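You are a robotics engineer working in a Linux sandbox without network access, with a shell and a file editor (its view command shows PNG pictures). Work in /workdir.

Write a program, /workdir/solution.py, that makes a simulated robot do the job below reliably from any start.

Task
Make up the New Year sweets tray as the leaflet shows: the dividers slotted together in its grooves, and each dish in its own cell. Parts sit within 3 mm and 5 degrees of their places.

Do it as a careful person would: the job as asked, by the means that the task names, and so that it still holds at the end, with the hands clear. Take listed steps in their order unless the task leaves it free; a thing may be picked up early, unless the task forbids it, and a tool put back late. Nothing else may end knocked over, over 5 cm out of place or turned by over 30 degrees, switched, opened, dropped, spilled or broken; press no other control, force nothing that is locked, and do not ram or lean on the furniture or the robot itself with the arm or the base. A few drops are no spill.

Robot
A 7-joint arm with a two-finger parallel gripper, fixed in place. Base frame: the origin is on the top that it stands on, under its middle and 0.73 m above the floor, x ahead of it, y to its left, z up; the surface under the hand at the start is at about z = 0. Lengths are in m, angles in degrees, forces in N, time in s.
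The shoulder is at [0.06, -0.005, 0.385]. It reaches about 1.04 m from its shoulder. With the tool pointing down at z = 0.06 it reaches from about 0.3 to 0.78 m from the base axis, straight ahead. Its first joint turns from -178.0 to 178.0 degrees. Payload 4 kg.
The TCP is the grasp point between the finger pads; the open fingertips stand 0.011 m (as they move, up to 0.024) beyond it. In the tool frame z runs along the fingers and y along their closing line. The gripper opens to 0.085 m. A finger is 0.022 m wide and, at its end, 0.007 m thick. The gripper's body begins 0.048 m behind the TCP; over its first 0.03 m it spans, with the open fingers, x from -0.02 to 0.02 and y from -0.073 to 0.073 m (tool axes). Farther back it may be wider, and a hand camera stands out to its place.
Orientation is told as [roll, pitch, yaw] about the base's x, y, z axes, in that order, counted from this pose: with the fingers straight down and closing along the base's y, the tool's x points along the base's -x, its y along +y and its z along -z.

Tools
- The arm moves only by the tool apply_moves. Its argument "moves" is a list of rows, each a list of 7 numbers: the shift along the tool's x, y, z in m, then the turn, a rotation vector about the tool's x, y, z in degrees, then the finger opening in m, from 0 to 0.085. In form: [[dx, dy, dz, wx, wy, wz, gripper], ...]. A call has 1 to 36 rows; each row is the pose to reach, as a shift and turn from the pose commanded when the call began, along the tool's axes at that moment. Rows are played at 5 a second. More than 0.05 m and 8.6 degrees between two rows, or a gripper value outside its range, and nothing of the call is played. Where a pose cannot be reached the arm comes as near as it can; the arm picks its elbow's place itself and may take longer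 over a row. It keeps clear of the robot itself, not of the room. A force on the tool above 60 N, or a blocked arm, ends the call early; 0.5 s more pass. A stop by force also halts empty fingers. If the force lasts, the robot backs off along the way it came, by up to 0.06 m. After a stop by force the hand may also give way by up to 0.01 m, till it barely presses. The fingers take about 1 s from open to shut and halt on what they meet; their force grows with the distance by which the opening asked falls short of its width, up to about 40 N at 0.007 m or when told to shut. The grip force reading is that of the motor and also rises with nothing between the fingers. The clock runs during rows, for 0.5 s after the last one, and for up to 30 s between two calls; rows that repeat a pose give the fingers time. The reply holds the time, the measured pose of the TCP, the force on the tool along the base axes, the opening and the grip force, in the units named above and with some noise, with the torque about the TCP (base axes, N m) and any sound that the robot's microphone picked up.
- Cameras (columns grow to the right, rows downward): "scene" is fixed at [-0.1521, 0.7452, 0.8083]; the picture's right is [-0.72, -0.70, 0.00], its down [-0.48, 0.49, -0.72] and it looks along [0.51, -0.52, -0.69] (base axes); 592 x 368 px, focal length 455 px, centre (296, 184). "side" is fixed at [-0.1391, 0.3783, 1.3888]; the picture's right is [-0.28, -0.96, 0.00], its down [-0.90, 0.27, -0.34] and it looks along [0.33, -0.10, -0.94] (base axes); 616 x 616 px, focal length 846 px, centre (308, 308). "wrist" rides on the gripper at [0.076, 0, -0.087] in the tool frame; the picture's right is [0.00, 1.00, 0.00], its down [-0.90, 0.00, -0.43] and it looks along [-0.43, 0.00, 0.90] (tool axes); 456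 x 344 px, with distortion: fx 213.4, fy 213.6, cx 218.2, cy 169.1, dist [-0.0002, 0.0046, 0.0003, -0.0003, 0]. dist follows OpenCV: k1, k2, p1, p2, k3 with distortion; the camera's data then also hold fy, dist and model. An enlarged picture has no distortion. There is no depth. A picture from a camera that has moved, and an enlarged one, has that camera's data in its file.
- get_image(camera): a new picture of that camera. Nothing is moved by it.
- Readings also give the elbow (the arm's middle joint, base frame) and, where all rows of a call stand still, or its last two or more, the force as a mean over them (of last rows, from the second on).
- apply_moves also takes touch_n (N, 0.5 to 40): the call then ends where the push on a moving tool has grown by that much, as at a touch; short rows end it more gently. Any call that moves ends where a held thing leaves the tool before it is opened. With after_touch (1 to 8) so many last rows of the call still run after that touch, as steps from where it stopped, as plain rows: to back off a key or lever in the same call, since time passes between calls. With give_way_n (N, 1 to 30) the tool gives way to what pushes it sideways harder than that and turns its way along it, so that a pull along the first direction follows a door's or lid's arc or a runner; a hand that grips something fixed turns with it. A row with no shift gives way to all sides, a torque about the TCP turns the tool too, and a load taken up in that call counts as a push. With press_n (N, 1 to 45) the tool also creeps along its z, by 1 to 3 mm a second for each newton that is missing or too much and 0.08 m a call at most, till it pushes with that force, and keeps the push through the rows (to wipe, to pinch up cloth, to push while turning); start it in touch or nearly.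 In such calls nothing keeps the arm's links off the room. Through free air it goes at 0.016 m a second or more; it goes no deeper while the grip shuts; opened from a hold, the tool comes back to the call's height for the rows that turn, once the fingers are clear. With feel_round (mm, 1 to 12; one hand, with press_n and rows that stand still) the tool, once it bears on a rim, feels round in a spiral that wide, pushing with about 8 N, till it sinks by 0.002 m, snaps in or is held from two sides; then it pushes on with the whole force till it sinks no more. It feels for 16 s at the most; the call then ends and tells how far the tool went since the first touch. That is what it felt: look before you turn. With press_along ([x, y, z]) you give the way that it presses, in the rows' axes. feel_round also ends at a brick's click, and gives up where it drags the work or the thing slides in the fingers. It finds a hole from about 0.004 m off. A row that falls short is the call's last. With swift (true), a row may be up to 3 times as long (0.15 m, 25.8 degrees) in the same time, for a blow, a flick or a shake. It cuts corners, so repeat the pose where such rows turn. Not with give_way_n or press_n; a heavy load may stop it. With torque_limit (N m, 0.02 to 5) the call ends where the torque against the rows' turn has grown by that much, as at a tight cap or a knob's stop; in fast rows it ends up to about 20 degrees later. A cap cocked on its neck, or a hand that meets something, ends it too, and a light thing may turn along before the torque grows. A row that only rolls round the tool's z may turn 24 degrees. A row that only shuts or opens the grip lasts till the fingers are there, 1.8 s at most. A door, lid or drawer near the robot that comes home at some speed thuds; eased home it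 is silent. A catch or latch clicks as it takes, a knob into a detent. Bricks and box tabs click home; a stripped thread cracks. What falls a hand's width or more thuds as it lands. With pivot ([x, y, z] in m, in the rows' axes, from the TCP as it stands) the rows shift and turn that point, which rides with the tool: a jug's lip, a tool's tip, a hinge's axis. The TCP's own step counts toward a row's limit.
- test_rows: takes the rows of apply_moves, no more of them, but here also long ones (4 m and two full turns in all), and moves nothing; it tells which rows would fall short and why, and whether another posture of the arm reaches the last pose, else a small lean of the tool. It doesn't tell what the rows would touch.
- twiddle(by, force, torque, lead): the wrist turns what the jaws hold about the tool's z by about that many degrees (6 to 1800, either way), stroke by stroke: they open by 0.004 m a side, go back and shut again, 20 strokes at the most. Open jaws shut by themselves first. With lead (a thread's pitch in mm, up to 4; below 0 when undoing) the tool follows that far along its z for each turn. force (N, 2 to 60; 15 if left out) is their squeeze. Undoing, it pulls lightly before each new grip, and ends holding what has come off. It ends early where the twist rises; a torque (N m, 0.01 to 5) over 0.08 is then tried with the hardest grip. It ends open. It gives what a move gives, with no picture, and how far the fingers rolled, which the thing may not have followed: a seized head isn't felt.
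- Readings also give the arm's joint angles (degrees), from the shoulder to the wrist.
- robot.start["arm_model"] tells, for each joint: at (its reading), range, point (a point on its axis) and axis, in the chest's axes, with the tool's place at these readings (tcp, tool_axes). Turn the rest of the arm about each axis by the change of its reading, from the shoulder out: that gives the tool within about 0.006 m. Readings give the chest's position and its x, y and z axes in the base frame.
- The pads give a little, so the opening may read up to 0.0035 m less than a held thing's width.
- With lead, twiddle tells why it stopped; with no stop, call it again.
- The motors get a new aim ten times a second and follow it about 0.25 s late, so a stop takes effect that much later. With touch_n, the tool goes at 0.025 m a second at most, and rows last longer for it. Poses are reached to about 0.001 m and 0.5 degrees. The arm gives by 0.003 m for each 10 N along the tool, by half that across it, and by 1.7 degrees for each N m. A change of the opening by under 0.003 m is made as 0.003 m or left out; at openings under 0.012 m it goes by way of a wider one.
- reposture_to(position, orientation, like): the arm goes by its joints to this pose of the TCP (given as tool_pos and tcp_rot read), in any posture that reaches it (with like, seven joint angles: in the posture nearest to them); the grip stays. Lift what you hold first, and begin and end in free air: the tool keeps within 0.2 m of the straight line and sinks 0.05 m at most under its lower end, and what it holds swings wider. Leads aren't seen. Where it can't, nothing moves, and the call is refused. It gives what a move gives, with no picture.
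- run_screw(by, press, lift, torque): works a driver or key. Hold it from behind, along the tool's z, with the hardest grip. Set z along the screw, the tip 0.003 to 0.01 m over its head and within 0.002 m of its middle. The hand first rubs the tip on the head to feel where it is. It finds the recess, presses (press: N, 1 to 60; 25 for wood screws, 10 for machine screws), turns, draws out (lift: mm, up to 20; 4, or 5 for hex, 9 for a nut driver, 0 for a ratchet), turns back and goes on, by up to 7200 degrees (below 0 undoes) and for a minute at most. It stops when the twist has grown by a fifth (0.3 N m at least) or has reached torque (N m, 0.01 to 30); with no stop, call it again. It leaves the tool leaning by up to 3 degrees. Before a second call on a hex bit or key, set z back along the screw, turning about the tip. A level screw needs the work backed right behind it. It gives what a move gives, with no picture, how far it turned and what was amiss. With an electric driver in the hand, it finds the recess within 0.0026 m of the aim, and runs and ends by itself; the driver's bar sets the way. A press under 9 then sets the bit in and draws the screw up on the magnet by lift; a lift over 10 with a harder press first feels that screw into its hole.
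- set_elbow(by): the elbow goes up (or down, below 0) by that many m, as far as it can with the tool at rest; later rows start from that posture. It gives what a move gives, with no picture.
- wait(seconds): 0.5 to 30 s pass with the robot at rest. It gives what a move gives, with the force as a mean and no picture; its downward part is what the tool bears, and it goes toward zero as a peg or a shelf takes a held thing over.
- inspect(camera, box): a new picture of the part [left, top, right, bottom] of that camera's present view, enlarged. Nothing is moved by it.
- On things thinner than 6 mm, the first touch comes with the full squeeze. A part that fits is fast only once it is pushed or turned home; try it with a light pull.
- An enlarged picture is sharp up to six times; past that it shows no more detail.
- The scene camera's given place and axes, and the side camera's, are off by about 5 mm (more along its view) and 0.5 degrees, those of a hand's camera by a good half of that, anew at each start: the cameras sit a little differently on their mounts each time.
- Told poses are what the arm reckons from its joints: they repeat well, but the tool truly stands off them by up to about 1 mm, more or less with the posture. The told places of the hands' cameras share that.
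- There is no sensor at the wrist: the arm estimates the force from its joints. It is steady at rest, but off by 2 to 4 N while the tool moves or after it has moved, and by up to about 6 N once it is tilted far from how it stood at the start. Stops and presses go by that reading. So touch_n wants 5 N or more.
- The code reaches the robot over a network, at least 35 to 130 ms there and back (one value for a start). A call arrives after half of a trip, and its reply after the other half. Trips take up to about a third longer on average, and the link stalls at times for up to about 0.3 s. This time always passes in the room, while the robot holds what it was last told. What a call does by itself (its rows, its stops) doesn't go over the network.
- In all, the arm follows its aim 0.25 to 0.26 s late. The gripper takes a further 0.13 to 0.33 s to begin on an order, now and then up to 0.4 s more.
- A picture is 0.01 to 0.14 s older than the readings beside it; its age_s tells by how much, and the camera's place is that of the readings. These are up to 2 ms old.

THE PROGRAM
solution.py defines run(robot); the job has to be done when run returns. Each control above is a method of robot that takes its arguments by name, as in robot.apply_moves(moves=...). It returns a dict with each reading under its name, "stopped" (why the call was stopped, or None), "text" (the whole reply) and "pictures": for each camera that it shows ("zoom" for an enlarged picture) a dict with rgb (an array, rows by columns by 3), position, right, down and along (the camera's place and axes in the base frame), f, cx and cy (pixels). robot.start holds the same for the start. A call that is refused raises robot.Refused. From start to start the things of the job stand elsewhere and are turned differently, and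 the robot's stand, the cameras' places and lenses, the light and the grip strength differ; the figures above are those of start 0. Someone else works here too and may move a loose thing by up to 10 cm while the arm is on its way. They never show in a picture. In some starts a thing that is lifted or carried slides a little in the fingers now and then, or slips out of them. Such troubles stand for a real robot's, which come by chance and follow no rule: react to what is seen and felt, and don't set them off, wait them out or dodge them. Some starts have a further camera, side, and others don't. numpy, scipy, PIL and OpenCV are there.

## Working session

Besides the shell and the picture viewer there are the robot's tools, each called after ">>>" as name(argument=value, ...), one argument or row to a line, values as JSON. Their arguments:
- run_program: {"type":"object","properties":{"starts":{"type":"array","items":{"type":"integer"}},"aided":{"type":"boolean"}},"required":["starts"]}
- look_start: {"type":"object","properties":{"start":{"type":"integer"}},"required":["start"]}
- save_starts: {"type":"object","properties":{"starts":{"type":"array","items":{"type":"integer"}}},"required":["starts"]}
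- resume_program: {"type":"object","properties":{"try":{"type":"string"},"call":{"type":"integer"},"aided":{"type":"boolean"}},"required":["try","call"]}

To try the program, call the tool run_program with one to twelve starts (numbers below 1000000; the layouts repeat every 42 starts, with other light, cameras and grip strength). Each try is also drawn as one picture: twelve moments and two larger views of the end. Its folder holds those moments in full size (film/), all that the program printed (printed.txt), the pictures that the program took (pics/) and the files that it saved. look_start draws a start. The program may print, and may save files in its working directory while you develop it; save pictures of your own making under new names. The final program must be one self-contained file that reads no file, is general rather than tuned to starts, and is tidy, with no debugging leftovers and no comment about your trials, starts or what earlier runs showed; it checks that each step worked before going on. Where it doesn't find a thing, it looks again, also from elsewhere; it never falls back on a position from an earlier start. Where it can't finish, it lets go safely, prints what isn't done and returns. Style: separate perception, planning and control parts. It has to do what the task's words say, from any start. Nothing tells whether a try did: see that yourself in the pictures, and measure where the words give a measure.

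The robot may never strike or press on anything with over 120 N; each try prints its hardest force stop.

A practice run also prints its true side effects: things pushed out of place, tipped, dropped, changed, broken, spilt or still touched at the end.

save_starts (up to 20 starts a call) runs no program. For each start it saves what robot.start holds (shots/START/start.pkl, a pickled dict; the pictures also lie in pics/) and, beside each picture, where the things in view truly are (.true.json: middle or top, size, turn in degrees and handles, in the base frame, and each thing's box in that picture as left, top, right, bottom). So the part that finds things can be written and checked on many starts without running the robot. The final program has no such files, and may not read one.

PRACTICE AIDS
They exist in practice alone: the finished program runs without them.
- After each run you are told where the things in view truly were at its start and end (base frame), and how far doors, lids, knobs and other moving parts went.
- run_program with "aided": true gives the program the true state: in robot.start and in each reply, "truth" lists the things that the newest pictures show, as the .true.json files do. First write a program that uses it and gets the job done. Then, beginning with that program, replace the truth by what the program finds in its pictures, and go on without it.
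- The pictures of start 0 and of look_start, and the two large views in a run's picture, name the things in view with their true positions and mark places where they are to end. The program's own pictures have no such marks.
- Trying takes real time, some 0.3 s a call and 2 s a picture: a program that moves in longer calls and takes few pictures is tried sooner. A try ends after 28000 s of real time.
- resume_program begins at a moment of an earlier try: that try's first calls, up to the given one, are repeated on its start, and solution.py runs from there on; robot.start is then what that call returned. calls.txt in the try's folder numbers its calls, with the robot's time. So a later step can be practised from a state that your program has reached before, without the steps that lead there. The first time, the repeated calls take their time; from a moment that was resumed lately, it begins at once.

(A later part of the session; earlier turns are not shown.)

```bash
cd /workdir && ls && wc -l src/*.py && cat build.sh && cat src/p0_header.py src/p1_geometry.py src/p2a_camera.py
```

```text
__pycache__
base.py
build.sh
dev.py
dumptruth.py
e1.py
e2.py
e3.py
e4.py
e5.py
e6.py
ev.py
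lg.sh
lib.py
mont.py
pics
probe.py
runs
shots
sm.sh
solution.py
src
start0
t1.py
t10.py
t11.py
t12.py
t13.py
t14.py
t15.py
t16.py
t2.py
t3.py
t4.py
t5.py
t6.py
t7.py
t8.py
t9.py
t9b.py
tr.py
v
   39 src/p0_header.py
  193 src/p1_geometry.py
  264 src/p2a_camera.py
  236 src/p2b_things.py
  105 src/p2c_dishes.py
  233 src/p3_planning.py
  161 src/p4_control.py
  269 src/p5_job.py
 1500 total
#!/bin/sh
cd /workdir
if [ "$1" = final ]; then cat src/p*.py > solution.py; else cat src/p*.py dev.py > solution.py; fi
python3 -m py_compile solution.py && wc -l solution.py
"""Makes up the New Year sweets tray as its leaflet shows."""

import itertools
from dataclasses import dataclass, field
from functools import partial

import cv2
import numpy as np
from scipy import ndimage
from scipy.optimize import least_squares, linear_sum_assignment
from scipy.spatial.transform import Rotation

# The robot (m, degrees).
SHOULDER = np.array([0.06, 0.0, 0.385])
UPPER_ARM, FOREARM, TOOL_LENGTH = 0.421, 0.314, 0.31
MID_TWIST = -178.0  # the tool's yaw, counted from the arm's bearing, with the last joint centred
FULL_OPENING = 0.085
NEAREST_WRIST, FARTHEST_WRIST = 0.252, 0.715  # from the shoulder
CAMERA_PLACE = np.array([0.076, 0.0, -0.087])

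# The kit (m). Heights count from the table.
BOARD_SIZE = np.array([0.32, 0.86])
BOARD_TOP, BOARD_LIP = 0.012, 0.026
TRAY_SIZE = np.array([0.165, 0.24])
TRAY_WALL, TRAY_FLOOR, TRAY_RIM = 0.010, 0.024, 0.054
CELL_PITCH = 0.075
CELLS = CELL_PITCH * np.array([(x, y, 0) for x in (0.5, -0.5) for y in (1, 0, -1)])  # far row first, from the left
GROOVE_WIDTH = 0.0062
LONG, SHORT = 0.227, 0.152
DIVIDER_LENGTHS = (LONG, SHORT, SHORT)
DIVIDER_THICKNESS, DIVIDER_HEIGHT, DIVIDER_CHAMFER = 0.005, 0.030, 0.0015
RACK_FLOOR, RACK_HEIGHT = 0.004, 0.014
DISH_RADIUS, DISH_HEIGHT, DISH_WALL = 0.028, 0.044, 0.002
DISH_PROFILE = ((0.028, 0.022), (0.0273, -0.014), (0.022, -0.022))  # radius at height over the middle
LEAFLET_SIZE, LEAFLET_SLOPE = np.array([0.323, 0.42, 0.01]), 55.0
PANEL_SIZE = np.array([0.094, 0.139])  # the leaflet's drawing of the tray from above
PANEL_PLACE = np.array([-0.093, -0.126, 0.0])  # from the leaflet's middle: up its slope, and to the left


# ----------------------------------------------------------------------------
# Geometry
# ----------------------------------------------------------------------------

UP = np.array([0.0, 0.0, 1.0])
TOOL_DOWN = np.diag([-1.0, 1.0, -1.0])


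def unit(vector):
    vector = np.asarray(vector, float)
    return vector / np.maximum(np.linalg.norm(vector, axis=-1, keepdims=True), 1e-12)


def turn(rotation_vector):
    """The matrix of a rotation vector in degrees."""
    return Rotation.from_rotvec(rotation_vector, degrees=True).as_matrix()


def turn_between(start, end):
    """The shortest rotation vector, in degrees, that takes one direction to another."""
    axis = np.cross(start, end)
    angle = np.degrees(np.arctan2(np.linalg.norm(axis), np.dot(start, end)))
    return unit(axis) * angle


def angle_between(start, end):
    return float(np.linalg.norm(turn_between(start, end)))


def heading(degrees):
    """The level direction at this angle from the base's x axis."""
    return np.array([np.cos(np.radians(degrees)), np.sin(np.radians(degrees)), 0.0])


def bearing(vector):
    """The angle of a vector about the vertical, in degrees."""
    return float(np.degrees(np.arctan2(vector[1], vector[0])))


def wrapped(angle, about=0.0, period=360.0):
    """The equivalent of an angle that lies nearest to another."""
    return about + (angle - about + period / 2) % period - period / 2


def level(point, height):
    return np.array([point[0], point[1], height])


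def gap(first, second):
    """The level distance between two points."""
    return float(np.hypot(first[0] - second[0], first[1] - second[1]))


class Pose:
    """A pose of the tool: the TCP's place, a yaw that counts whole turns, and a lean."""

    def __init__(self, place, yaw, lean=(0.0, 0.0, 0.0)):
        self.place = np.array(place, float)
        self.yaw = float(yaw)
        self.lean = np.array(lean, float)
        self.axes = turn(self.lean) @ turn(UP * self.yaw) @ TOOL_DOWN

    @classmethod
    def from_axes(cls, place, axes, twist=0.0):
        """The pose with these axes that winds the wrist nearest to the given twist."""
        lean = turn_between(-UP, axes[:, 2])
        pose = cls(place, bearing((turn(-lean) @ axes @ TOOL_DOWN)[:, 0]), lean)
        return cls(place, pose.yaw - pose.twist + wrapped(pose.twist, twist), lean)

    @property
    def tilt(self):
        return float(np.linalg.norm(self.lean))

    @property
    def reach(self):
        """The way from the shoulder to the wrist."""
        return self.place - TOOL_LENGTH * self.axes[:, 2] - SHOULDER

    @property
    def twist(self):
        """About how far the wrist's joints are wound from their middle."""
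        return self.yaw - bearing(self.reach) - MID_TWIST

    def at(self, place):
        return Pose(place, self.yaw, self.lean)

    def shifted(self, shift):
        return self.at(self.place + shift)

    def backed(self, distance):
        return self.shifted(-distance * self.axes[:, 2])

    def at_height(self, height):
        return self.at(level(self.place, height))

    def toward(self, other, share):
        return Pose(self.place + share * (other.place - self.place),
                    self.yaw + share * (other.yaw - self.yaw),
                    self.lean + share * (other.lean - self.lean))

    def swing_to(self, other):
        """A bound on the angle that the tool turns through on the way to another pose."""
        return abs(other.yaw - self.yaw) + float(np.linalg.norm(other.lean - self.lean))

    def to_base(self, points):
        return self.place + np.asarray(points) @ self.axes.T

    def to_tool(self, points):
        return (np.asarray(points) - self.place) @ self.axes


def fingertip(opening):
    """How far the fingertips stand beyond the TCP; they swing forward on a link as they shut."""
    return 0.011 + np.sqrt(0.0572 ** 2 - (opening / 2 - 0.0053) ** 2) - 0.0434


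@dataclass
class Body:
    """A rigid thing: its middle, its own axes as columns, and its extent along them."""
    centre: np.ndarray
    axes: np.ndarray
    size: np.ndarray

    @classmethod
    def standing(cls, centre, yaw, size):
        return cls(np.array(centre, float), turn(UP * yaw), np.array(size, float))

    @property
    def yaw(self):
        return bearing(self.axes[:, 0])

    @property
    def up(self):
        return self.axes[:, 2]

    @property
    def tilt(self):
        return angle_between(self.up, UP)

    def to_base(self, points):
        return self.centre + np.asarray(points) @ self.axes.T

    def to_own(self, points):
        return (np.asarray(points) - self.centre) @ self.axes

    def corners(self, margin=0.0):
        return self.to_base(np.array(list(itertools.product((-1, 1), repeat=3))) * (self.size / 2 + margin))

    def moved(self, shift, rotation=np.eye(3)):
        """The body shifted, and turned about its middle, along the base's axes."""
        return Body(self.centre + shift, rotation @ self.axes, self.size)

    def carried(self, start, end):
        """Where the body goes when the tool that holds it moves from one pose to another."""
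        return Body(end.to_base(start.to_tool(self.centre)), end.axes @ start.axes.T @ self.axes, self.size)

    def box_distance(self, points):
        beyond = np.abs(self.to_own(points)) - self.size / 2
        return np.linalg.norm(np.maximum(beyond, 0), axis=-1) + np.minimum(beyond.max(axis=-1), 0)

    def cylinder_distance(self, points):
        own = self.to_own(points)
        beyond = np.stack([np.hypot(own[..., 0], own[..., 1]), np.abs(own[..., 2])], axis=-1) - self.size[1:] / 2
        return np.linalg.norm(np.maximum(beyond, 0), axis=-1) + np.minimum(beyond.max(axis=-1), 0)


def dish_at(centre, up=UP):
    """A dish with its mouth facing along up."""
    return Body(np.array(centre, float), turn(turn_between(UP, unit(up))),
                np.array([2 * DISH_RADIUS, 2 * DISH_RADIUS, DISH_HEIGHT]))


def circle(radius, height, count=48):
    angles = np.arange(count) * 2 * np.pi / count
    return np.stack([radius * np.cos(angles), radius * np.sin(angles), np.full(count, height)], axis=1)


def hand_parts(opening):
    """The gripper as tapered blocks in the tool frame, each an array of 2 x 2 x 2 corners."""
    half, tip = opening / 2, fingertip(opening)

    def block(half_width, front, back):
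        return np.array([[[(x, y, z) for x in (-half_width, half_width)] for y in (inner, outer)]
                         for inner, outer, z in (front, back)])

    finger = [block(0.011, (half, half + 0.007, tip), (half, half + 0.007, tip - 0.038)),
              block(0.008, (half, half + 0.0135, tip - 0.005), (half, half + 0.0145, tip - 0.040)),
              block(0.0195, (half, half + 0.016, tip - 0.037), (0.004, 0.024, -0.075)),
              block(0.014, (half + 0.01, half + 0.034, tip - 0.043), (0.02, 0.073, -0.075))]
    palm = block(0.018, (-0.02, 0.02, -0.052), (-0.045, 0.045, -0.078))
    return finger + [part * [1, -1, 1] for part in finger] + [palm]


# ----------------------------------------------------------------------------
# Perception: pictures, colours and outlines
# ----------------------------------------------------------------------------

WOOD_CHROMA = np.array([0.08, -0.28])

# Hue (degrees), its tolerance, and the band of saturation, in the chroma plane of View.tones.
# A dish's glossy wall takes on some of the board's colour; its lip doesn't.
PAINTS = {
    "wood": (-74, 16, 0.17, 0.44),
    "red": (-4, 15, 0.40, 3.0),
    "orange": (-58, 12, 0.50, 3.0),
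    "cream": (-79, 18, 0.13, 0.70),
    "pea": (-120, 20, 0.25, 3.0),
    "yellow": (-77, 13, 0.46, 3.0), "yellow lip": (-83, 16, 0.40, 3.0),
    "green": (-130, 34, 0.20, 3.0), "green lip": (-150, 26, 0.22, 3.0),
    "blue": (114, 30, 0.14, 3.0), "blue lip": (130, 28, 0.16, 3.0),
    "purple": (50, 25, 0.18, 3.0), "purple lip": (67, 20, 0.22, 3.0),
    "pink": (4, 28, 0.17, 0.50), "pink lip": (26, 28, 0.13, 0.55),
}
# Each dish, named by its colour, with the colour of its sweets.
SWEETS = {"yellow": "cream", "green": "white", "white": "red",
          "blue": "orange", "pink": "pea", "purple": "cream"}
# The chroma of each dish's filling as the leaflet prints it.
PRINTS = {"yellow": (0.08, -0.43), "green": (0.02, -0.03), "white": (0.70, -0.05),
          "blue": (0.43, -0.59), "pink": (-0.20, -0.54), "purple": (0.05, -0.28)}


def ramp(value, middle, width):
    """A soft step from 0 to 1."""
    return np.clip(0.5 + (value - middle) / width, 0.0, 1.0)


def likeness(tones, colour):
    """How well tones match a named colour, from 0 to 1."""
    saturation, light = np.hypot(tones[..., 0], tones[..., 1]), tones[..., 2]
    if colour in ("white", "white lip"):
        return ramp(saturation, 0.17, -0.08) * ramp(light, -0.42, 0.25)
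    if colour == "black":
        return ramp(saturation, 0.2, -0.1) * ramp(light, -0.3, -0.4)
    hue, tolerance, least, most = PAINTS[colour]
    off_hue = np.abs(wrapped(np.degrees(np.arctan2(tones[..., 1], tones[..., 0])) - hue))
    return (ramp(off_hue, tolerance, -0.6 * tolerance)
            * ramp(saturation, least, 0.04 + 0.2 * least) * ramp(saturation, most, -0.12))


def log_tones(rgb):
    """Two chroma values and a lightness for each colour; a tint of the light only shifts them."""
    logs = np.log(np.asarray(rgb, np.float32) + 8)
    return np.stack([logs[..., 0] - logs[..., 1], logs[..., 2] - logs[..., 1], logs.mean(axis=-1)], axis=-1)


def sample(image, pixels):
    """The image's values at places between its pixels."""
    if image.ndim == 3:
        return np.stack([sample(image[..., k], pixels) for k in range(image.shape[2])], axis=-1)
    return ndimage.map_coordinates(image, [pixels[..., 1], pixels[..., 0]], order=1, mode="nearest")


@dataclass
class Calibration:
    """What a camera is off by: its mount (a shift and a turn in its own axes) and the tones of grey."""
    mount: np.ndarray = field(default_factory=lambda: np.zeros(6))
    grey: np.ndarray = field(default_factory=lambda: np.array([0.03, -0.03, 5.0]))


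class View:
    """A picture with its camera. For the wrist camera, hand is the tool's pose and opening."""

    def __init__(self, picture, calibration, hand=None):
        self.rgb = picture["rgb"].astype(np.float32)
        self.calibration = calibration
        self.hand = hand
        self.size = np.array(self.rgb.shape[1::-1])
        self.focal = np.array([picture["f"], picture.get("fy", picture["f"])])
        self.centre = np.array([picture["cx"], picture["cy"]]) - 0.5
        self.told_place = np.array(picture["position"], float)
        left, _, right = np.linalg.svd(np.stack([picture[k] for k in ("right", "down", "along")], axis=1))
        self.told_axes = left @ right
        self.remount(calibration.mount)
        self.hidden = self._hand_mask()
        self.maps = {}

    def remount(self, mount):
        self.place = self.told_place + self.told_axes @ mount[:3]
        self.axes = self.told_axes @ Rotation.from_rotvec(mount[3:]).as_matrix()

    def _hand_mask(self):
        mask = np.zeros(self.rgb.shape[:2], np.uint8)
        if self.hand:
            pose, opening = self.hand
            slack = 0.001 if self.calibration.mount.any() else 0.005
            for part in hand_parts(opening):
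                corners = part.reshape(-1, 3)
                corners = corners + slack * np.sign(corners - corners.mean(axis=0))
                cv2.fillConvexPoly(mask, cv2.convexHull(self.project(pose.to_base(corners)).astype(np.int32)), 1)
        return mask > 0

    def project(self, points):
        local = (np.asarray(points) - self.place) @ self.axes
        return self.centre + self.focal * local[..., :2] / np.maximum(local[..., 2:], 1e-3)

    def rays(self, pixels):
        flat = (np.asarray(pixels) - self.centre) / self.focal
        return unit(np.concatenate([flat, np.ones_like(flat[..., :1])], axis=-1) @ self.axes.T)

    def pixel_size(self, points):
        return np.maximum((points - self.place) @ self.axes[:, 2], 1e-3) / self.focal[0]

    def shows(self, pixels):
        """Whether pixels lie in the picture and clear of the hand."""
        index = np.clip(pixels, 0, self.size - 1).round().astype(int)
        inside = np.all((pixels >= 1) & (pixels <= self.size - 2), axis=-1)
        return inside & ~self.hidden[index[..., 1], index[..., 0]]

    def tones(self, rgb):
        return log_tones(rgb) - self.calibration.grey

    def colour_map(self, colour):
        if colour not in self.maps:
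            tones = self.tones(cv2.GaussianBlur(self.rgb, (0, 0), 0.6))
            self.maps[colour] = likeness(tones, colour).astype(np.float32)
        return self.maps[colour]


@dataclass
class Contour:
    """Points on a line round a body, in its own frame, each with a point a little ahead; the body lies to the left.

    The line is the body's edge or, where it has a width, the middle of a narrow band on the body's top.
    """
    points: np.ndarray
    ahead: np.ndarray
    colour: str
    width: float = 0.0


class Outline:
    """Where one view shows a body's contour, looking across it by a span to either side."""

    def __init__(self, view, body, contour, span):
        points = body.to_base(contour.points)
        pixels, scale = view.project(points), view.pixel_size(points)
        along = unit(view.project(body.to_base(contour.ahead)) - pixels)
        normals = np.stack([-along[:, 1], along[:, 0]], axis=1)
        pixel = float(np.median(scale))
        step = max(0.5, span / pixel / 30)
        if contour.width:
            brim = contour.points + contour.width / 2 * unit(np.cross(contour.ahead - contour.points, UP))
            side = np.maximum(np.abs(np.sum((view.project(body.to_base(brim)) - pixels) * normals, axis=1)), 1.0)
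        else:
            side = np.full(len(points), max(1.6, 0.0009 / pixel, 2 * step))
        count = int(np.ceil((span / pixel + side.max()) / step))
        offsets = np.arange(-count, count + 1) * step
        lines = pixels[:, None] + offsets[:, None] * normals[:, None]
        spread = max(1.0, 0.0004 / pixel) * along[:, None]
        rgb = np.mean([sample(view.rgb, lines + k * spread) for k in (-1, 0, 1)], axis=0)
        clear = view.shows(lines).astype(float)

        def aside(values, way):
            places = np.indices(values.shape, dtype=float)
            places[1] += way * side[:, None] / step
            return ndimage.map_coordinates(values, places, order=1)

        slope = ndimage.gaussian_filter1d(rgb, max(1.0, 0.9 / step), axis=1, order=1) / step
        contrast, member = np.sqrt(np.linalg.norm(slope, axis=-1)), likeness(view.tones(rgb), contour.colour)
        if contour.width:
            contrast = (aside(contrast, -1) + aside(contrast, 1)) / 2
        else:
            member = np.maximum(aside(member, -1) - 0.8 * aside(member, 1), 0)
        usable = aside(clear, -1) * aside(clear, 1) > 0.99
        shifts, scores = best_peaks(contrast, member * usable * (1 - 0.5 * (offsets / offsets[-1]) ** 2))
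        found = usable[:, count] & (scores > 0.4)
        self.view, self.in_view = view, int(usable[:, count].sum())
        self.points, self.normals, self.scale = contour.points[found], normals[found], scale[found]
        self.edges = (pixels + (shifts - count)[:, None] * step * normals)[found]

    def misses(self, body):
        """How far, in m, each edge lies off the body's contour."""
        return np.sum((self.edges - self.view.project(body.to_base(self.points))) * self.normals, axis=1) * self.scale


def best_peaks(curves, weights):
    """For each curve, the place of its best peak between the samples, and that peak's weighted height."""
    before, after = np.roll(curves, 1, axis=1), np.roll(curves, -1, axis=1)
    scores = curves * weights * ((curves >= before) & (curves > after))
    best = np.arange(len(curves)), scores.argmax(axis=1)
    fine = 0.5 * (after - before)[best] / np.maximum((2 * curves - before - after)[best], 1e-6)
    return best[1] + np.clip(fine, -1, 1), scores[best]


def outlines_of(views, body, contours_of, span):
    return [Outline(view, body, contour, span) for view in views for contour in contours_of(body, view)
            if len(contour.points)]


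def fit_body(views, body, contours_of, freedom, spans, frame=np.eye(3)):
    """Fits a body to its outlines, searching less widely each time.

    freedom holds about how far it may be shifted (m) and turned (degrees) along the frame's axes.
    Gives the body and the share of its visible outline that the pictures bear out.
    """
    freedom = np.asarray(freedom, float)
    free = np.flatnonzero(freedom)

    def placed(values):
        change = np.zeros(6)
        change[free] = values * freedom[free]
        return body.moved(frame @ change[:3], turn(frame @ change[3:]))

    def misses(values):
        fitted = placed(values)
        return np.concatenate([outline.misses(fitted) for outline in outlines])

    def costs(values, noise):
        off = misses(values) / noise
        return np.append(np.sign(off) * np.sqrt(np.log1p(off ** 2)), 0.5 * values)

    values = np.zeros(len(free))
    for span in spans:
        outlines = outlines_of(views, placed(values), contours_of, span)
        if sum(len(outline.points) for outline in outlines) < 8:
            return body, 0.0
        values = least_squares(costs, values, args=(span / 5,), max_nfev=15).x
    tolerance = max(0.0004, 0.7 * max(view.pixel_size(body.centre) for view in views))
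    agreed = np.sum(np.abs(misses(values)) < tolerance)
    return placed(values), float(agreed / max(sum(outline.in_view for outline in outlines), 20))


def straight_edges(corners, counts, inset):
    """Points along the sides of a polygon, and points a little ahead of them."""
    points, ahead = [], []
    for start, end, count in zip(corners, np.roll(corners, -1, axis=0), counts):
        length = np.linalg.norm(end - start)
        margin = min(inset, 0.3 * length)
        distances = np.linspace(margin, length - margin, count)[:, None]
        points.append(start + distances * (end - start) / length)
        ahead.append(start + (distances + 0.001) * (end - start) / length)
    return np.concatenate(points), np.concatenate(ahead)


def facing_away(points, ahead, eye):
    """Those points of a top face's edges whose side faces are turned away from the eye."""
    hidden = np.sum((eye - points) * np.cross(unit(ahead - points), UP), axis=1) < -0.004
    return points[hidden], ahead[hidden]


def top_corners(size):
    return np.array([[1, -1, 1], [1, 1, 1], [-1, 1, 1], [-1, -1, 1]]) * np.asarray(size) / 2


def silhouette(points, eye, count):
    """Evenly spread points on the outline of a convex body as seen from the eye, and points ahead."""
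    sight = turn(turn_between(UP, unit(points.mean(axis=0) - eye)))
    local = (points - eye) @ sight
    flat = local[:, :2] / local[:, 2:]
    ring = cv2.convexHull(flat.astype(np.float32), clockwise=True, returnPoints=False)[:, 0]
    ring = np.append(ring, ring[0])
    length = np.append(0, np.cumsum(np.linalg.norm(np.diff(flat[ring], axis=0), axis=1)))
    stations = (np.arange(count) + 0.5) / count * length[-1]
    return [np.stack([np.interp(at, length, points[ring, k]) for k in range(3)], axis=1)
            for at in (stations, stations + 0.1 / count * length[-1])]
```

```bash
cd /workdir && cat src/p2b_things.py src/p2c_dishes.py
```

```text
# ----------------------------------------------------------------------------
# Perception: the things of the job
# ----------------------------------------------------------------------------

class Plan:
    """The table within the arm's reach, seen from above on a grid."""

    STEP = 0.004
    GRID = np.stack(np.meshgrid(np.arange(0.0, 0.72, STEP), np.arange(-0.6, 1.0, STEP), indexing="ij"), axis=-1)

    @classmethod
    def points(cls, height):
        return np.dstack([cls.GRID, np.full(cls.GRID.shape[:2], height)])

    @classmethod
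    def near(cls, point, distance):
        return np.linalg.norm(cls.GRID - point[:2], axis=-1) < distance

    @classmethod
    def paint(cls, views, colour, height, shift=0.0):
        """The colour's likeness at this height, mostly from the views that look down most steeply."""
        points = cls.points(height) + (shift, shift, 0)
        total, weights = np.zeros((2,) + points.shape[:2], np.float32)
        for view in views:
            pixels = view.project(points)
            weight = view.shows(pixels) * unit(view.place - points)[..., 2] ** 12
            total += weight * sample(view.colour_map(colour), pixels)
            weights += weight
        return total / np.maximum(weights, 1e-12)

    @classmethod
    def mean_over(cls, values, size, yaw, hole=(0.0, 0.0)):
        """The mean of the values over a turned rectangle, less a hole, about each place."""
        reach = int(np.hypot(*size) / 2 / cls.STEP) + 2
        offsets = np.stack(np.meshgrid(*[np.arange(-reach, reach + 1) * cls.STEP] * 2, indexing="ij"), axis=-1)
        own = np.abs(offsets @ turn(UP * yaw)[:2, :2])
        outer, inner = (ramp(own, np.array(s) / 2, -cls.STEP).prod(axis=-1) * any(s) for s in (size, hole))
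        kernel = (outer - inner).astype(np.float32)
        return cv2.filter2D(values, -1, kernel / kernel.sum(), borderType=cv2.BORDER_CONSTANT)

    @classmethod
    def best(cls, score_at, yaws):
        """The highest score over all places and these yaws, with its place and yaw."""
        found = []
        for yaw in yaws:
            score = score_at(yaw)
            index = np.unravel_index(score.argmax(), score.shape)
            found.append((float(score[index]), cls.GRID[index], float(yaw)))
        return max(found, key=lambda item: item[0])


def spot_tray(view):
    """The tray, roughly: a red floor in a dark frame."""
    red, black = (Plan.paint([view], colour, TRAY_RIM) for colour in ("red", "black"))
    inner = TRAY_SIZE - 2 * TRAY_WALL

    def score_at(yaw):
        return (Plan.mean_over(red, inner, yaw) - Plan.mean_over(red, TRAY_SIZE + 0.03, yaw, TRAY_SIZE)
                + 0.5 * Plan.mean_over(black, TRAY_SIZE, yaw, inner))

    score, place, yaw = Plan.best(score_at, np.arange(-90, 90, 5))
    if score < 0.6:
        return None
    height = TRAY_RIM - BOARD_TOP
    return Body.standing(level(place, TRAY_RIM - height / 2), yaw, np.append(TRAY_SIZE, height))


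def tray_contours(tray, view):
    """The outer edges of the rim that stand out against the board."""
    rim = straight_edges(top_corners(tray.size), (40, 28, 40, 28), 0.006)
    return [Contour(*facing_away(*rim, tray.to_own(view.place)), "black")]


def fit_tray(views, tray, spans=(0.004, 0.002)):
    return fit_body(views, tray, tray_contours, (spans[0], spans[0], 0, 0, 0, 2), spans)


def balance_colours(views, tray, calibration):
    """Takes the tones of grey from the wood round the tray."""
    ring = tray.to_base(straight_edges(top_corners(tray.size + 0.06), (40,) * 4, 0.0)[0])
    ring[:, 2] = BOARD_TOP
    tones = np.concatenate([log_tones(sample(view.rgb, view.project(ring)[view.shows(view.project(ring))]))
                            for view in views])
    calibration.grey = np.median(tones, axis=0) - np.append(WOOD_CHROMA, -0.1)


def calibrate(views, tray, calibration):
    """Finds the wrist camera's mount together with the tray, from views of it from several sides."""
    spread = np.array([0.003] * 3 + [0.005] * 3 + [0.02, 0.02, 3.0])

    def placed(values):
        change = values * spread
        for view in views:
            view.remount(change[:6])
        return tray.moved(np.append(change[6:8], 0), turn(UP * change[8]))

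    def misses(values):
        fitted = placed(values)
        return np.concatenate([outline.misses(fitted) for outline in outlines])

    values = np.zeros(9)
    for span in (0.014, 0.006, 0.003, 0.002):
        outlines = outlines_of(views, placed(values), tray_contours, span)
        values = least_squares(lambda v: np.append(misses(v) / (span / 8), 2 * v), values, loss="soft_l1").x
    if np.sum(np.abs(misses(values)) < 0.0007) < 0.6 * max(sum(o.in_view for o in outlines), 200):
        return None
    calibration.mount = values[:6] * spread[:6]
    return placed(values)


def find_board(views, tray):
    """The board: pale wood on the dark table."""
    wood = Plan.paint(views, "wood", BOARD_TOP)

    def score_at(yaw):
        return (Plan.mean_over(wood, BOARD_SIZE, yaw, BOARD_SIZE - 0.05)
                - Plan.mean_over(wood, BOARD_SIZE + 0.05, yaw, BOARD_SIZE))

    score, place, yaw = Plan.best(score_at, tray.yaw + np.arange(-90, 90, 3))
    if score < 0.35:
        return None
    board = Body.standing(level(place, BOARD_TOP / 2), yaw, np.append(BOARD_SIZE, BOARD_TOP))
    contour = Contour(*straight_edges(top_corners(board.size), (60, 30, 60, 30), 0.01), "wood")
    return fit_body(views, board, lambda *_: [contour], (0.01, 0.01, 0, 0, 0, 2), (0.012, 0.006))[0]


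def divider_findings(views, length, free):
    """Standing dividers of this length that the views may show where the plan is free, as (certainty, divider)."""
    top = BOARD_TOP + RACK_FLOOR + DIVIDER_HEIGHT
    red = np.max([Plan.paint(views, "red", top - 0.003, shift) for shift in (-0.0015, 0, 0.0015)], axis=0)
    red = (red * free).astype(np.float32)

    def score_at(yaw):
        middle = Plan.mean_over(red, (0.6 * length, 0.008), yaw)
        ends = Plan.mean_over(red, (length, 0.008), yaw, (0.6 * length, 0.008))
        return (np.minimum(middle, ends) - Plan.mean_over(red, (length + 0.04, 0.008), yaw, (length, 0.008))
                - Plan.mean_over(red, (length, 0.07), yaw, (length, 0.045)))

    for _ in range(3):
        score, place, yaw = Plan.best(score_at, np.arange(-90, 90, 3))
        guess = Body.standing(level(place, top - DIVIDER_HEIGHT / 2), yaw, (length, DIVIDER_THICKNESS, DIVIDER_HEIGHT))
        red[guess.box_distance(Plan.points(guess.centre[2])) < 0.02] = 0
        divider, share = fit_body(views, guess, divider_contours, (0.005, 0.005, 0, 0, 0, 3), (0.008, 0.004))
        yield score * share, divider


def spot_dividers(views, lengths, free):
    """For each length, the likeliest divider where the plan is free; None where there is none."""
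    findings = {length: sorted(divider_findings(views, length, free), key=lambda finding: -finding[0])
                for length in set(lengths)}
    found = []
    for length in lengths:
        found.append(next((divider for certainty, divider in findings[length] if certainty > 0.1
                           and all(other.box_distance(divider.centre) > 0.01 for other in found if other)), None))
    return found


def rack_under(divider):
    return Body.standing(level(divider.centre, BOARD_TOP + RACK_HEIGHT / 2), divider.yaw,
                         (0.75 * divider.size[0], 0.05, RACK_HEIGHT))


def divider_contours(divider, view):
    """The top of a divider as a band, and those of its ends that stand out against the ground."""
    length, width, height = divider.size
    middle = np.linspace((0.005 - length / 2, 0, height / 2), (length / 2 - 0.005, 0, height / 2), 80)
    ends = straight_edges(top_corners(divider.size - (DIVIDER_CHAMFER, 0, 0)), (6, 0, 6, 0), 0.002)
    return [Contour(middle, middle + (0.001, 0, 0), "red", width),
            Contour(*facing_away(*ends, divider.to_own(view.place)), "red")]


def fit_divider(views, divider):
    """A standing divider as close views show it, set square in its rack where it all but is so; else None."""
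    divider, share = fit_body(views, divider, divider_contours, (0.006, 0.006, 0.003, 0, 3, 3),
                              (0.008, 0.003, 0.0015), divider.axes)
    racked = BOARD_TOP + RACK_FLOOR + DIVIDER_HEIGHT / 2
    if divider.tilt < 2 and abs(divider.centre[2] - racked) < 0.003:
        divider = Body.standing(level(divider.centre, racked), divider.yaw, divider.size)
    return divider if share > 0.6 else None


def top_break(divider):
    """How far from a divider's middle its top first breaks off: at the long one's notch, at a short one's end."""
    return (CELL_PITCH - GROOVE_WIDTH if divider.size[0] == LONG else divider.size[0]) / 2 - DIVIDER_CHAMFER


def find_top_break(view, divider):
    """How far along the divider's x axis its top breaks off from where it should; None where that isn't seen."""
    way = np.sign(divider.to_own(view.place)[0])
    offsets = np.arange(-0.012, 0.012, 0.0001)
    strip = [[(way * (top_break(divider) + offset), side, DIVIDER_HEIGHT / 2) for side in (-0.001, 0, 0.001)]
             for offset in offsets]
    rgb = sample(view.rgb, view.project(divider.to_base(strip))).mean(axis=1)
    change = np.linalg.norm(ndimage.gaussian_filter1d(np.log(rgb + 20), 2.5, axis=0, order=1), axis=1)
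    peaks = np.flatnonzero((change == ndimage.maximum_filter1d(change, 9)) & (change > max(0.015, 0.25 * change.max())))
    return way * offsets[peaks[0]] if len(peaks) else None


def find_leaflet(view):
    """The leaflet, placed by the black frame of its drawing of the tray from above."""
    green = cv2.GaussianBlur(view.rgb[..., 1], (0, 0), 0.7)
    paper = cv2.dilate(green, np.ones((9, 9), np.uint8))
    rise = np.sin(np.radians(LEAFLET_SLOPE))
    heights = rise * (LEAFLET_SIZE[0] / 2 + PANEL_PLACE[0] + PANEL_SIZE[0] / 2 * np.array([-1, -1, 1, 1]))
    for darkness in (0.5, 0.4, 0.6, 0.3):
        for outline in cv2.findContours((green < darkness * paper).astype(np.uint8),
                                        cv2.RETR_LIST, cv2.CHAIN_APPROX_SIMPLE)[0]:
            corners = cv2.approxPolyDP(outline, 0.02 * cv2.arcLength(outline, True), True)[:, 0]
            if len(corners) != 4:
                continue
            for first in range(4):
                rays = view.rays(np.roll(corners, first, axis=0))
                points = view.place + rays * ((heights - view.place[2]) / np.minimum(rays[:, 2], -0.01))[:, None]
                sides = np.roll(points, -1, axis=0) - points
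                if (np.abs(np.linalg.norm(sides, axis=1) / np.tile(PANEL_SIZE[::-1], 2) - 1).max() < 0.1
                        and np.abs(unit(sides[0] - sides[2]) @ unit(sides[1] - sides[3])) < 0.1
                        and abs(angle_between(sides[1] - sides[3], UP) + LEAFLET_SLOPE - 90) < 12):
                    across = bearing(sides[0] - sides[2]) + 90
                    axes = turn(UP * wrapped(across, bearing(sides[1]), 180)) @ turn([0, -LEAFLET_SLOPE, 0])
                    return Body(points.mean(axis=0) - axes @ PANEL_PLACE, axes, LEAFLET_SIZE)
    return None


def read_leaflet(view, leaflet):
    """The colour of the dish that the leaflet shows in each of CELLS, or None where it is unclear."""
    def tones_at(points):
        return log_tones(sample(view.rgb, view.project(leaflet.to_base(PANEL_PLACE + points))).mean(axis=-2))

    border = straight_edges(top_corners(np.append(PANEL_SIZE + 0.009, 0)), (10,) * 4, 0.0)[0]
    disc = np.concatenate([circle(radius, 0, 24) for radius in (0.004, 0.008, 0.011)])
    drawn = tones_at(CELLS[:, None] * PANEL_SIZE[1] / TRAY_SIZE[1] + disc) - tones_at(border)
    costs = np.linalg.norm(drawn[:, None, :2] - np.array(list(PRINTS.values())), axis=-1)
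    cells, dishes = linear_sum_assignment(costs ** 2)
    return [list(PRINTS)[k] for k in dishes] if costs[cells, dishes].max() < 0.3 else None


DISH_HULL = np.concatenate([circle(radius, height) for radius, height in DISH_PROFILE])


def dish_contours(colour, dish, view):
    """A dish's lip where the view shows it well; else its silhouette, which the glossy wall makes less sure."""
    eye = dish.to_own(view.place)
    if angle_between(unit(eye - UP * DISH_HEIGHT / 2), UP) < 60 and view.pixel_size(dish.centre) < 0.4 * DISH_WALL:
        lip = circle(DISH_RADIUS - DISH_WALL / 2, DISH_HEIGHT / 2, 72)
        return [Contour(lip, lip @ turn(-UP), colour + " lip", DISH_WALL)]
    return [Contour(*silhouette(DISH_HULL, eye, 72), colour)]


def dish_patches():
    """Points on a dish with their normals and areas, and which of them are sweets."""
    top = DISH_HEIGHT / 2
    rings = [(DISH_RADIUS, height, 10, 0, 0.0025) for height in (-0.012, 0.002, 0.016)]
    rings += [(DISH_RADIUS - 0.001, top, 16, 1, 0.0006), (0.015, -top, 6, -1, 0.0018),
              (0.007, top - 0.004, 4, 1, 0.0005), (0.016, top - 0.004, 8, 1, 0.001)]
    points, normals, areas = [], [], []
    for radius, height, count, facing, area in rings:
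        ring = circle(radius, height, count) @ turn(UP * height * 1000)
        points.append(ring)
        normals.append(np.tile(UP * facing, (count, 1)) if facing else unit(ring * [1, 1, 0]))
        areas.append(np.full(count, area / count))
    points = np.concatenate(points)
    return points, np.concatenate(normals), np.concatenate(areas), np.arange(len(points)) >= len(points) - 12


def dish_scores(views, colour, centres, up):
    """How well the views show a dish's colours, and not beyond it, at each of these places."""
    own, normals, areas, sweets = dish_patches()
    axes = dish_at(np.zeros(3), up).axes
    points = centres[:, None] + own @ axes.T
    total, seen = np.zeros((2, len(centres)))
    for view in views:
        paint, pixels = view.colour_map(colour), view.project(points)
        facing = np.sum(unit(view.place - points) * (normals @ axes.T), axis=-1)
        weight = areas * np.maximum(facing - 0.15, 0) * view.shows(pixels)
        match = sample(paint, pixels)
        filling = sample(view.colour_map(SWEETS[colour]), pixels[:, sweets])
        match[:, sweets] = np.maximum(0.7 * filling, 0.3 * match[:, sweets])
        around = sample(paint, view.project(centres[:, None] + circle(0.045, 0, 12) @ view.axes.T)).mean(axis=1)
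        total += np.sum(weight * (match - around[:, None]), axis=1)
        seen += weight.sum(axis=1)
    return total / np.maximum(seen, 0.0012)


def dish_stances():
    """The ways that a dish may rest: where its mouth faces, and its middle's height over the support."""
    stances = [(UP, DISH_HEIGHT / 2), (-UP, DISH_HEIGHT / 2)]
    stances += [(turn(20 * heading(angle)) @ UP, DISH_HEIGHT / 2) for angle in range(0, 360, 60)]
    return stances + [(heading(angle), DISH_RADIUS) for angle in range(0, 360, 30)]


def dish_candidates(views, colour, allowed, count):
    """The places on the plan where a dish's colours stand out most."""
    wall, sweets = (Plan.paint(views, name, 0.045) for name in (colour, SWEETS[colour]))
    wall = Plan.mean_over(wall, (0.07, 0.07), 0) - Plan.mean_over(wall, (0.12, 0.12), 0, (0.1, 0.1))
    score = np.maximum(wall, 0) * (0.4 + Plan.mean_over(sweets, (0.035, 0.035), 0)) * allowed
    peaks = np.argwhere((score == ndimage.maximum_filter(score, 11)) & (score > 0.01))
    return [Plan.GRID[tuple(index)] for index in sorted(peaks, key=lambda index: -score[tuple(index)])[:count]]


def fit_dish(views, dish, colour, spans=(0.008, 0.004, 0.002, 0.0012)):
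    return fit_body(views, dish, partial(dish_contours, colour), (0.01, 0.01, 0.008, 20, 20, 0), spans, dish.axes)


def settled(views, dish, colour, support):
    """A fitted dish, set square on the ground where it all but stands or lies on it."""
    ground = float(support(dish.centre[:2]))
    if dish.tilt < 9 and abs(dish.centre[2] - ground - DISH_HEIGHT / 2) < 0.006:
        dish, spin = dish_at(level(dish.centre, ground + DISH_HEIGHT / 2)), 0
    elif abs(dish.tilt - 90) < 9 and abs(dish.centre[2] - ground - DISH_RADIUS) < 0.006:
        dish, spin = dish_at(level(dish.centre, ground + DISH_RADIUS), level(dish.up, 0)), 5
    else:
        return dish
    return fit_body(views, dish, partial(dish_contours, colour), (0.004, 0.004, 0, 0, 0, spin), (0.003, 0.0015))[0]


def dish_findings(views, colour, allowed, support):
    """Dishes of this colour that the views may show where the plan allows, as (certainty, dish)."""
    offsets = np.array(list(itertools.product(np.arange(-0.02, 0.021, 0.004), repeat=2)))
    for place in dish_candidates(views, colour, allowed, 3):
        places, guesses = place + offsets, []
        for up, height in dish_stances():
            centres = np.column_stack([places, support(places) + height])
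            scores = dish_scores(views, colour, centres, up)
            guesses.append((scores.max(), dish_at(centres[scores.argmax()], up)))
        for score, guess in guesses[:1] + sorted(guesses[1:], key=lambda guess: -guess[0])[:2]:
            if score > 0.1:
                dish, share = fit_dish(views, guess, colour)
                yield share * dish_scores(views, colour, dish.centre[None], dish.up)[0], dish


def spot_dishes(views, allowed, support):
    """The dishes that the views show, by colour; allowed tells for each colour where on the plan to look."""
    findings = [(certainty, colour, dish) for colour in allowed
                for certainty, dish in dish_findings(views, colour, allowed[colour], support) if certainty > 0.1]
    dishes = {}
    for _, colour, dish in sorted(findings, key=lambda finding: -finding[0]):
        if colour not in dishes and all(gap(dish.centre, other.centre) > 0.04 for other in dishes.values()):
            dishes[colour] = dish
    return {colour: settled(views, dish, colour, support) for colour, dish in dishes.items()}
```

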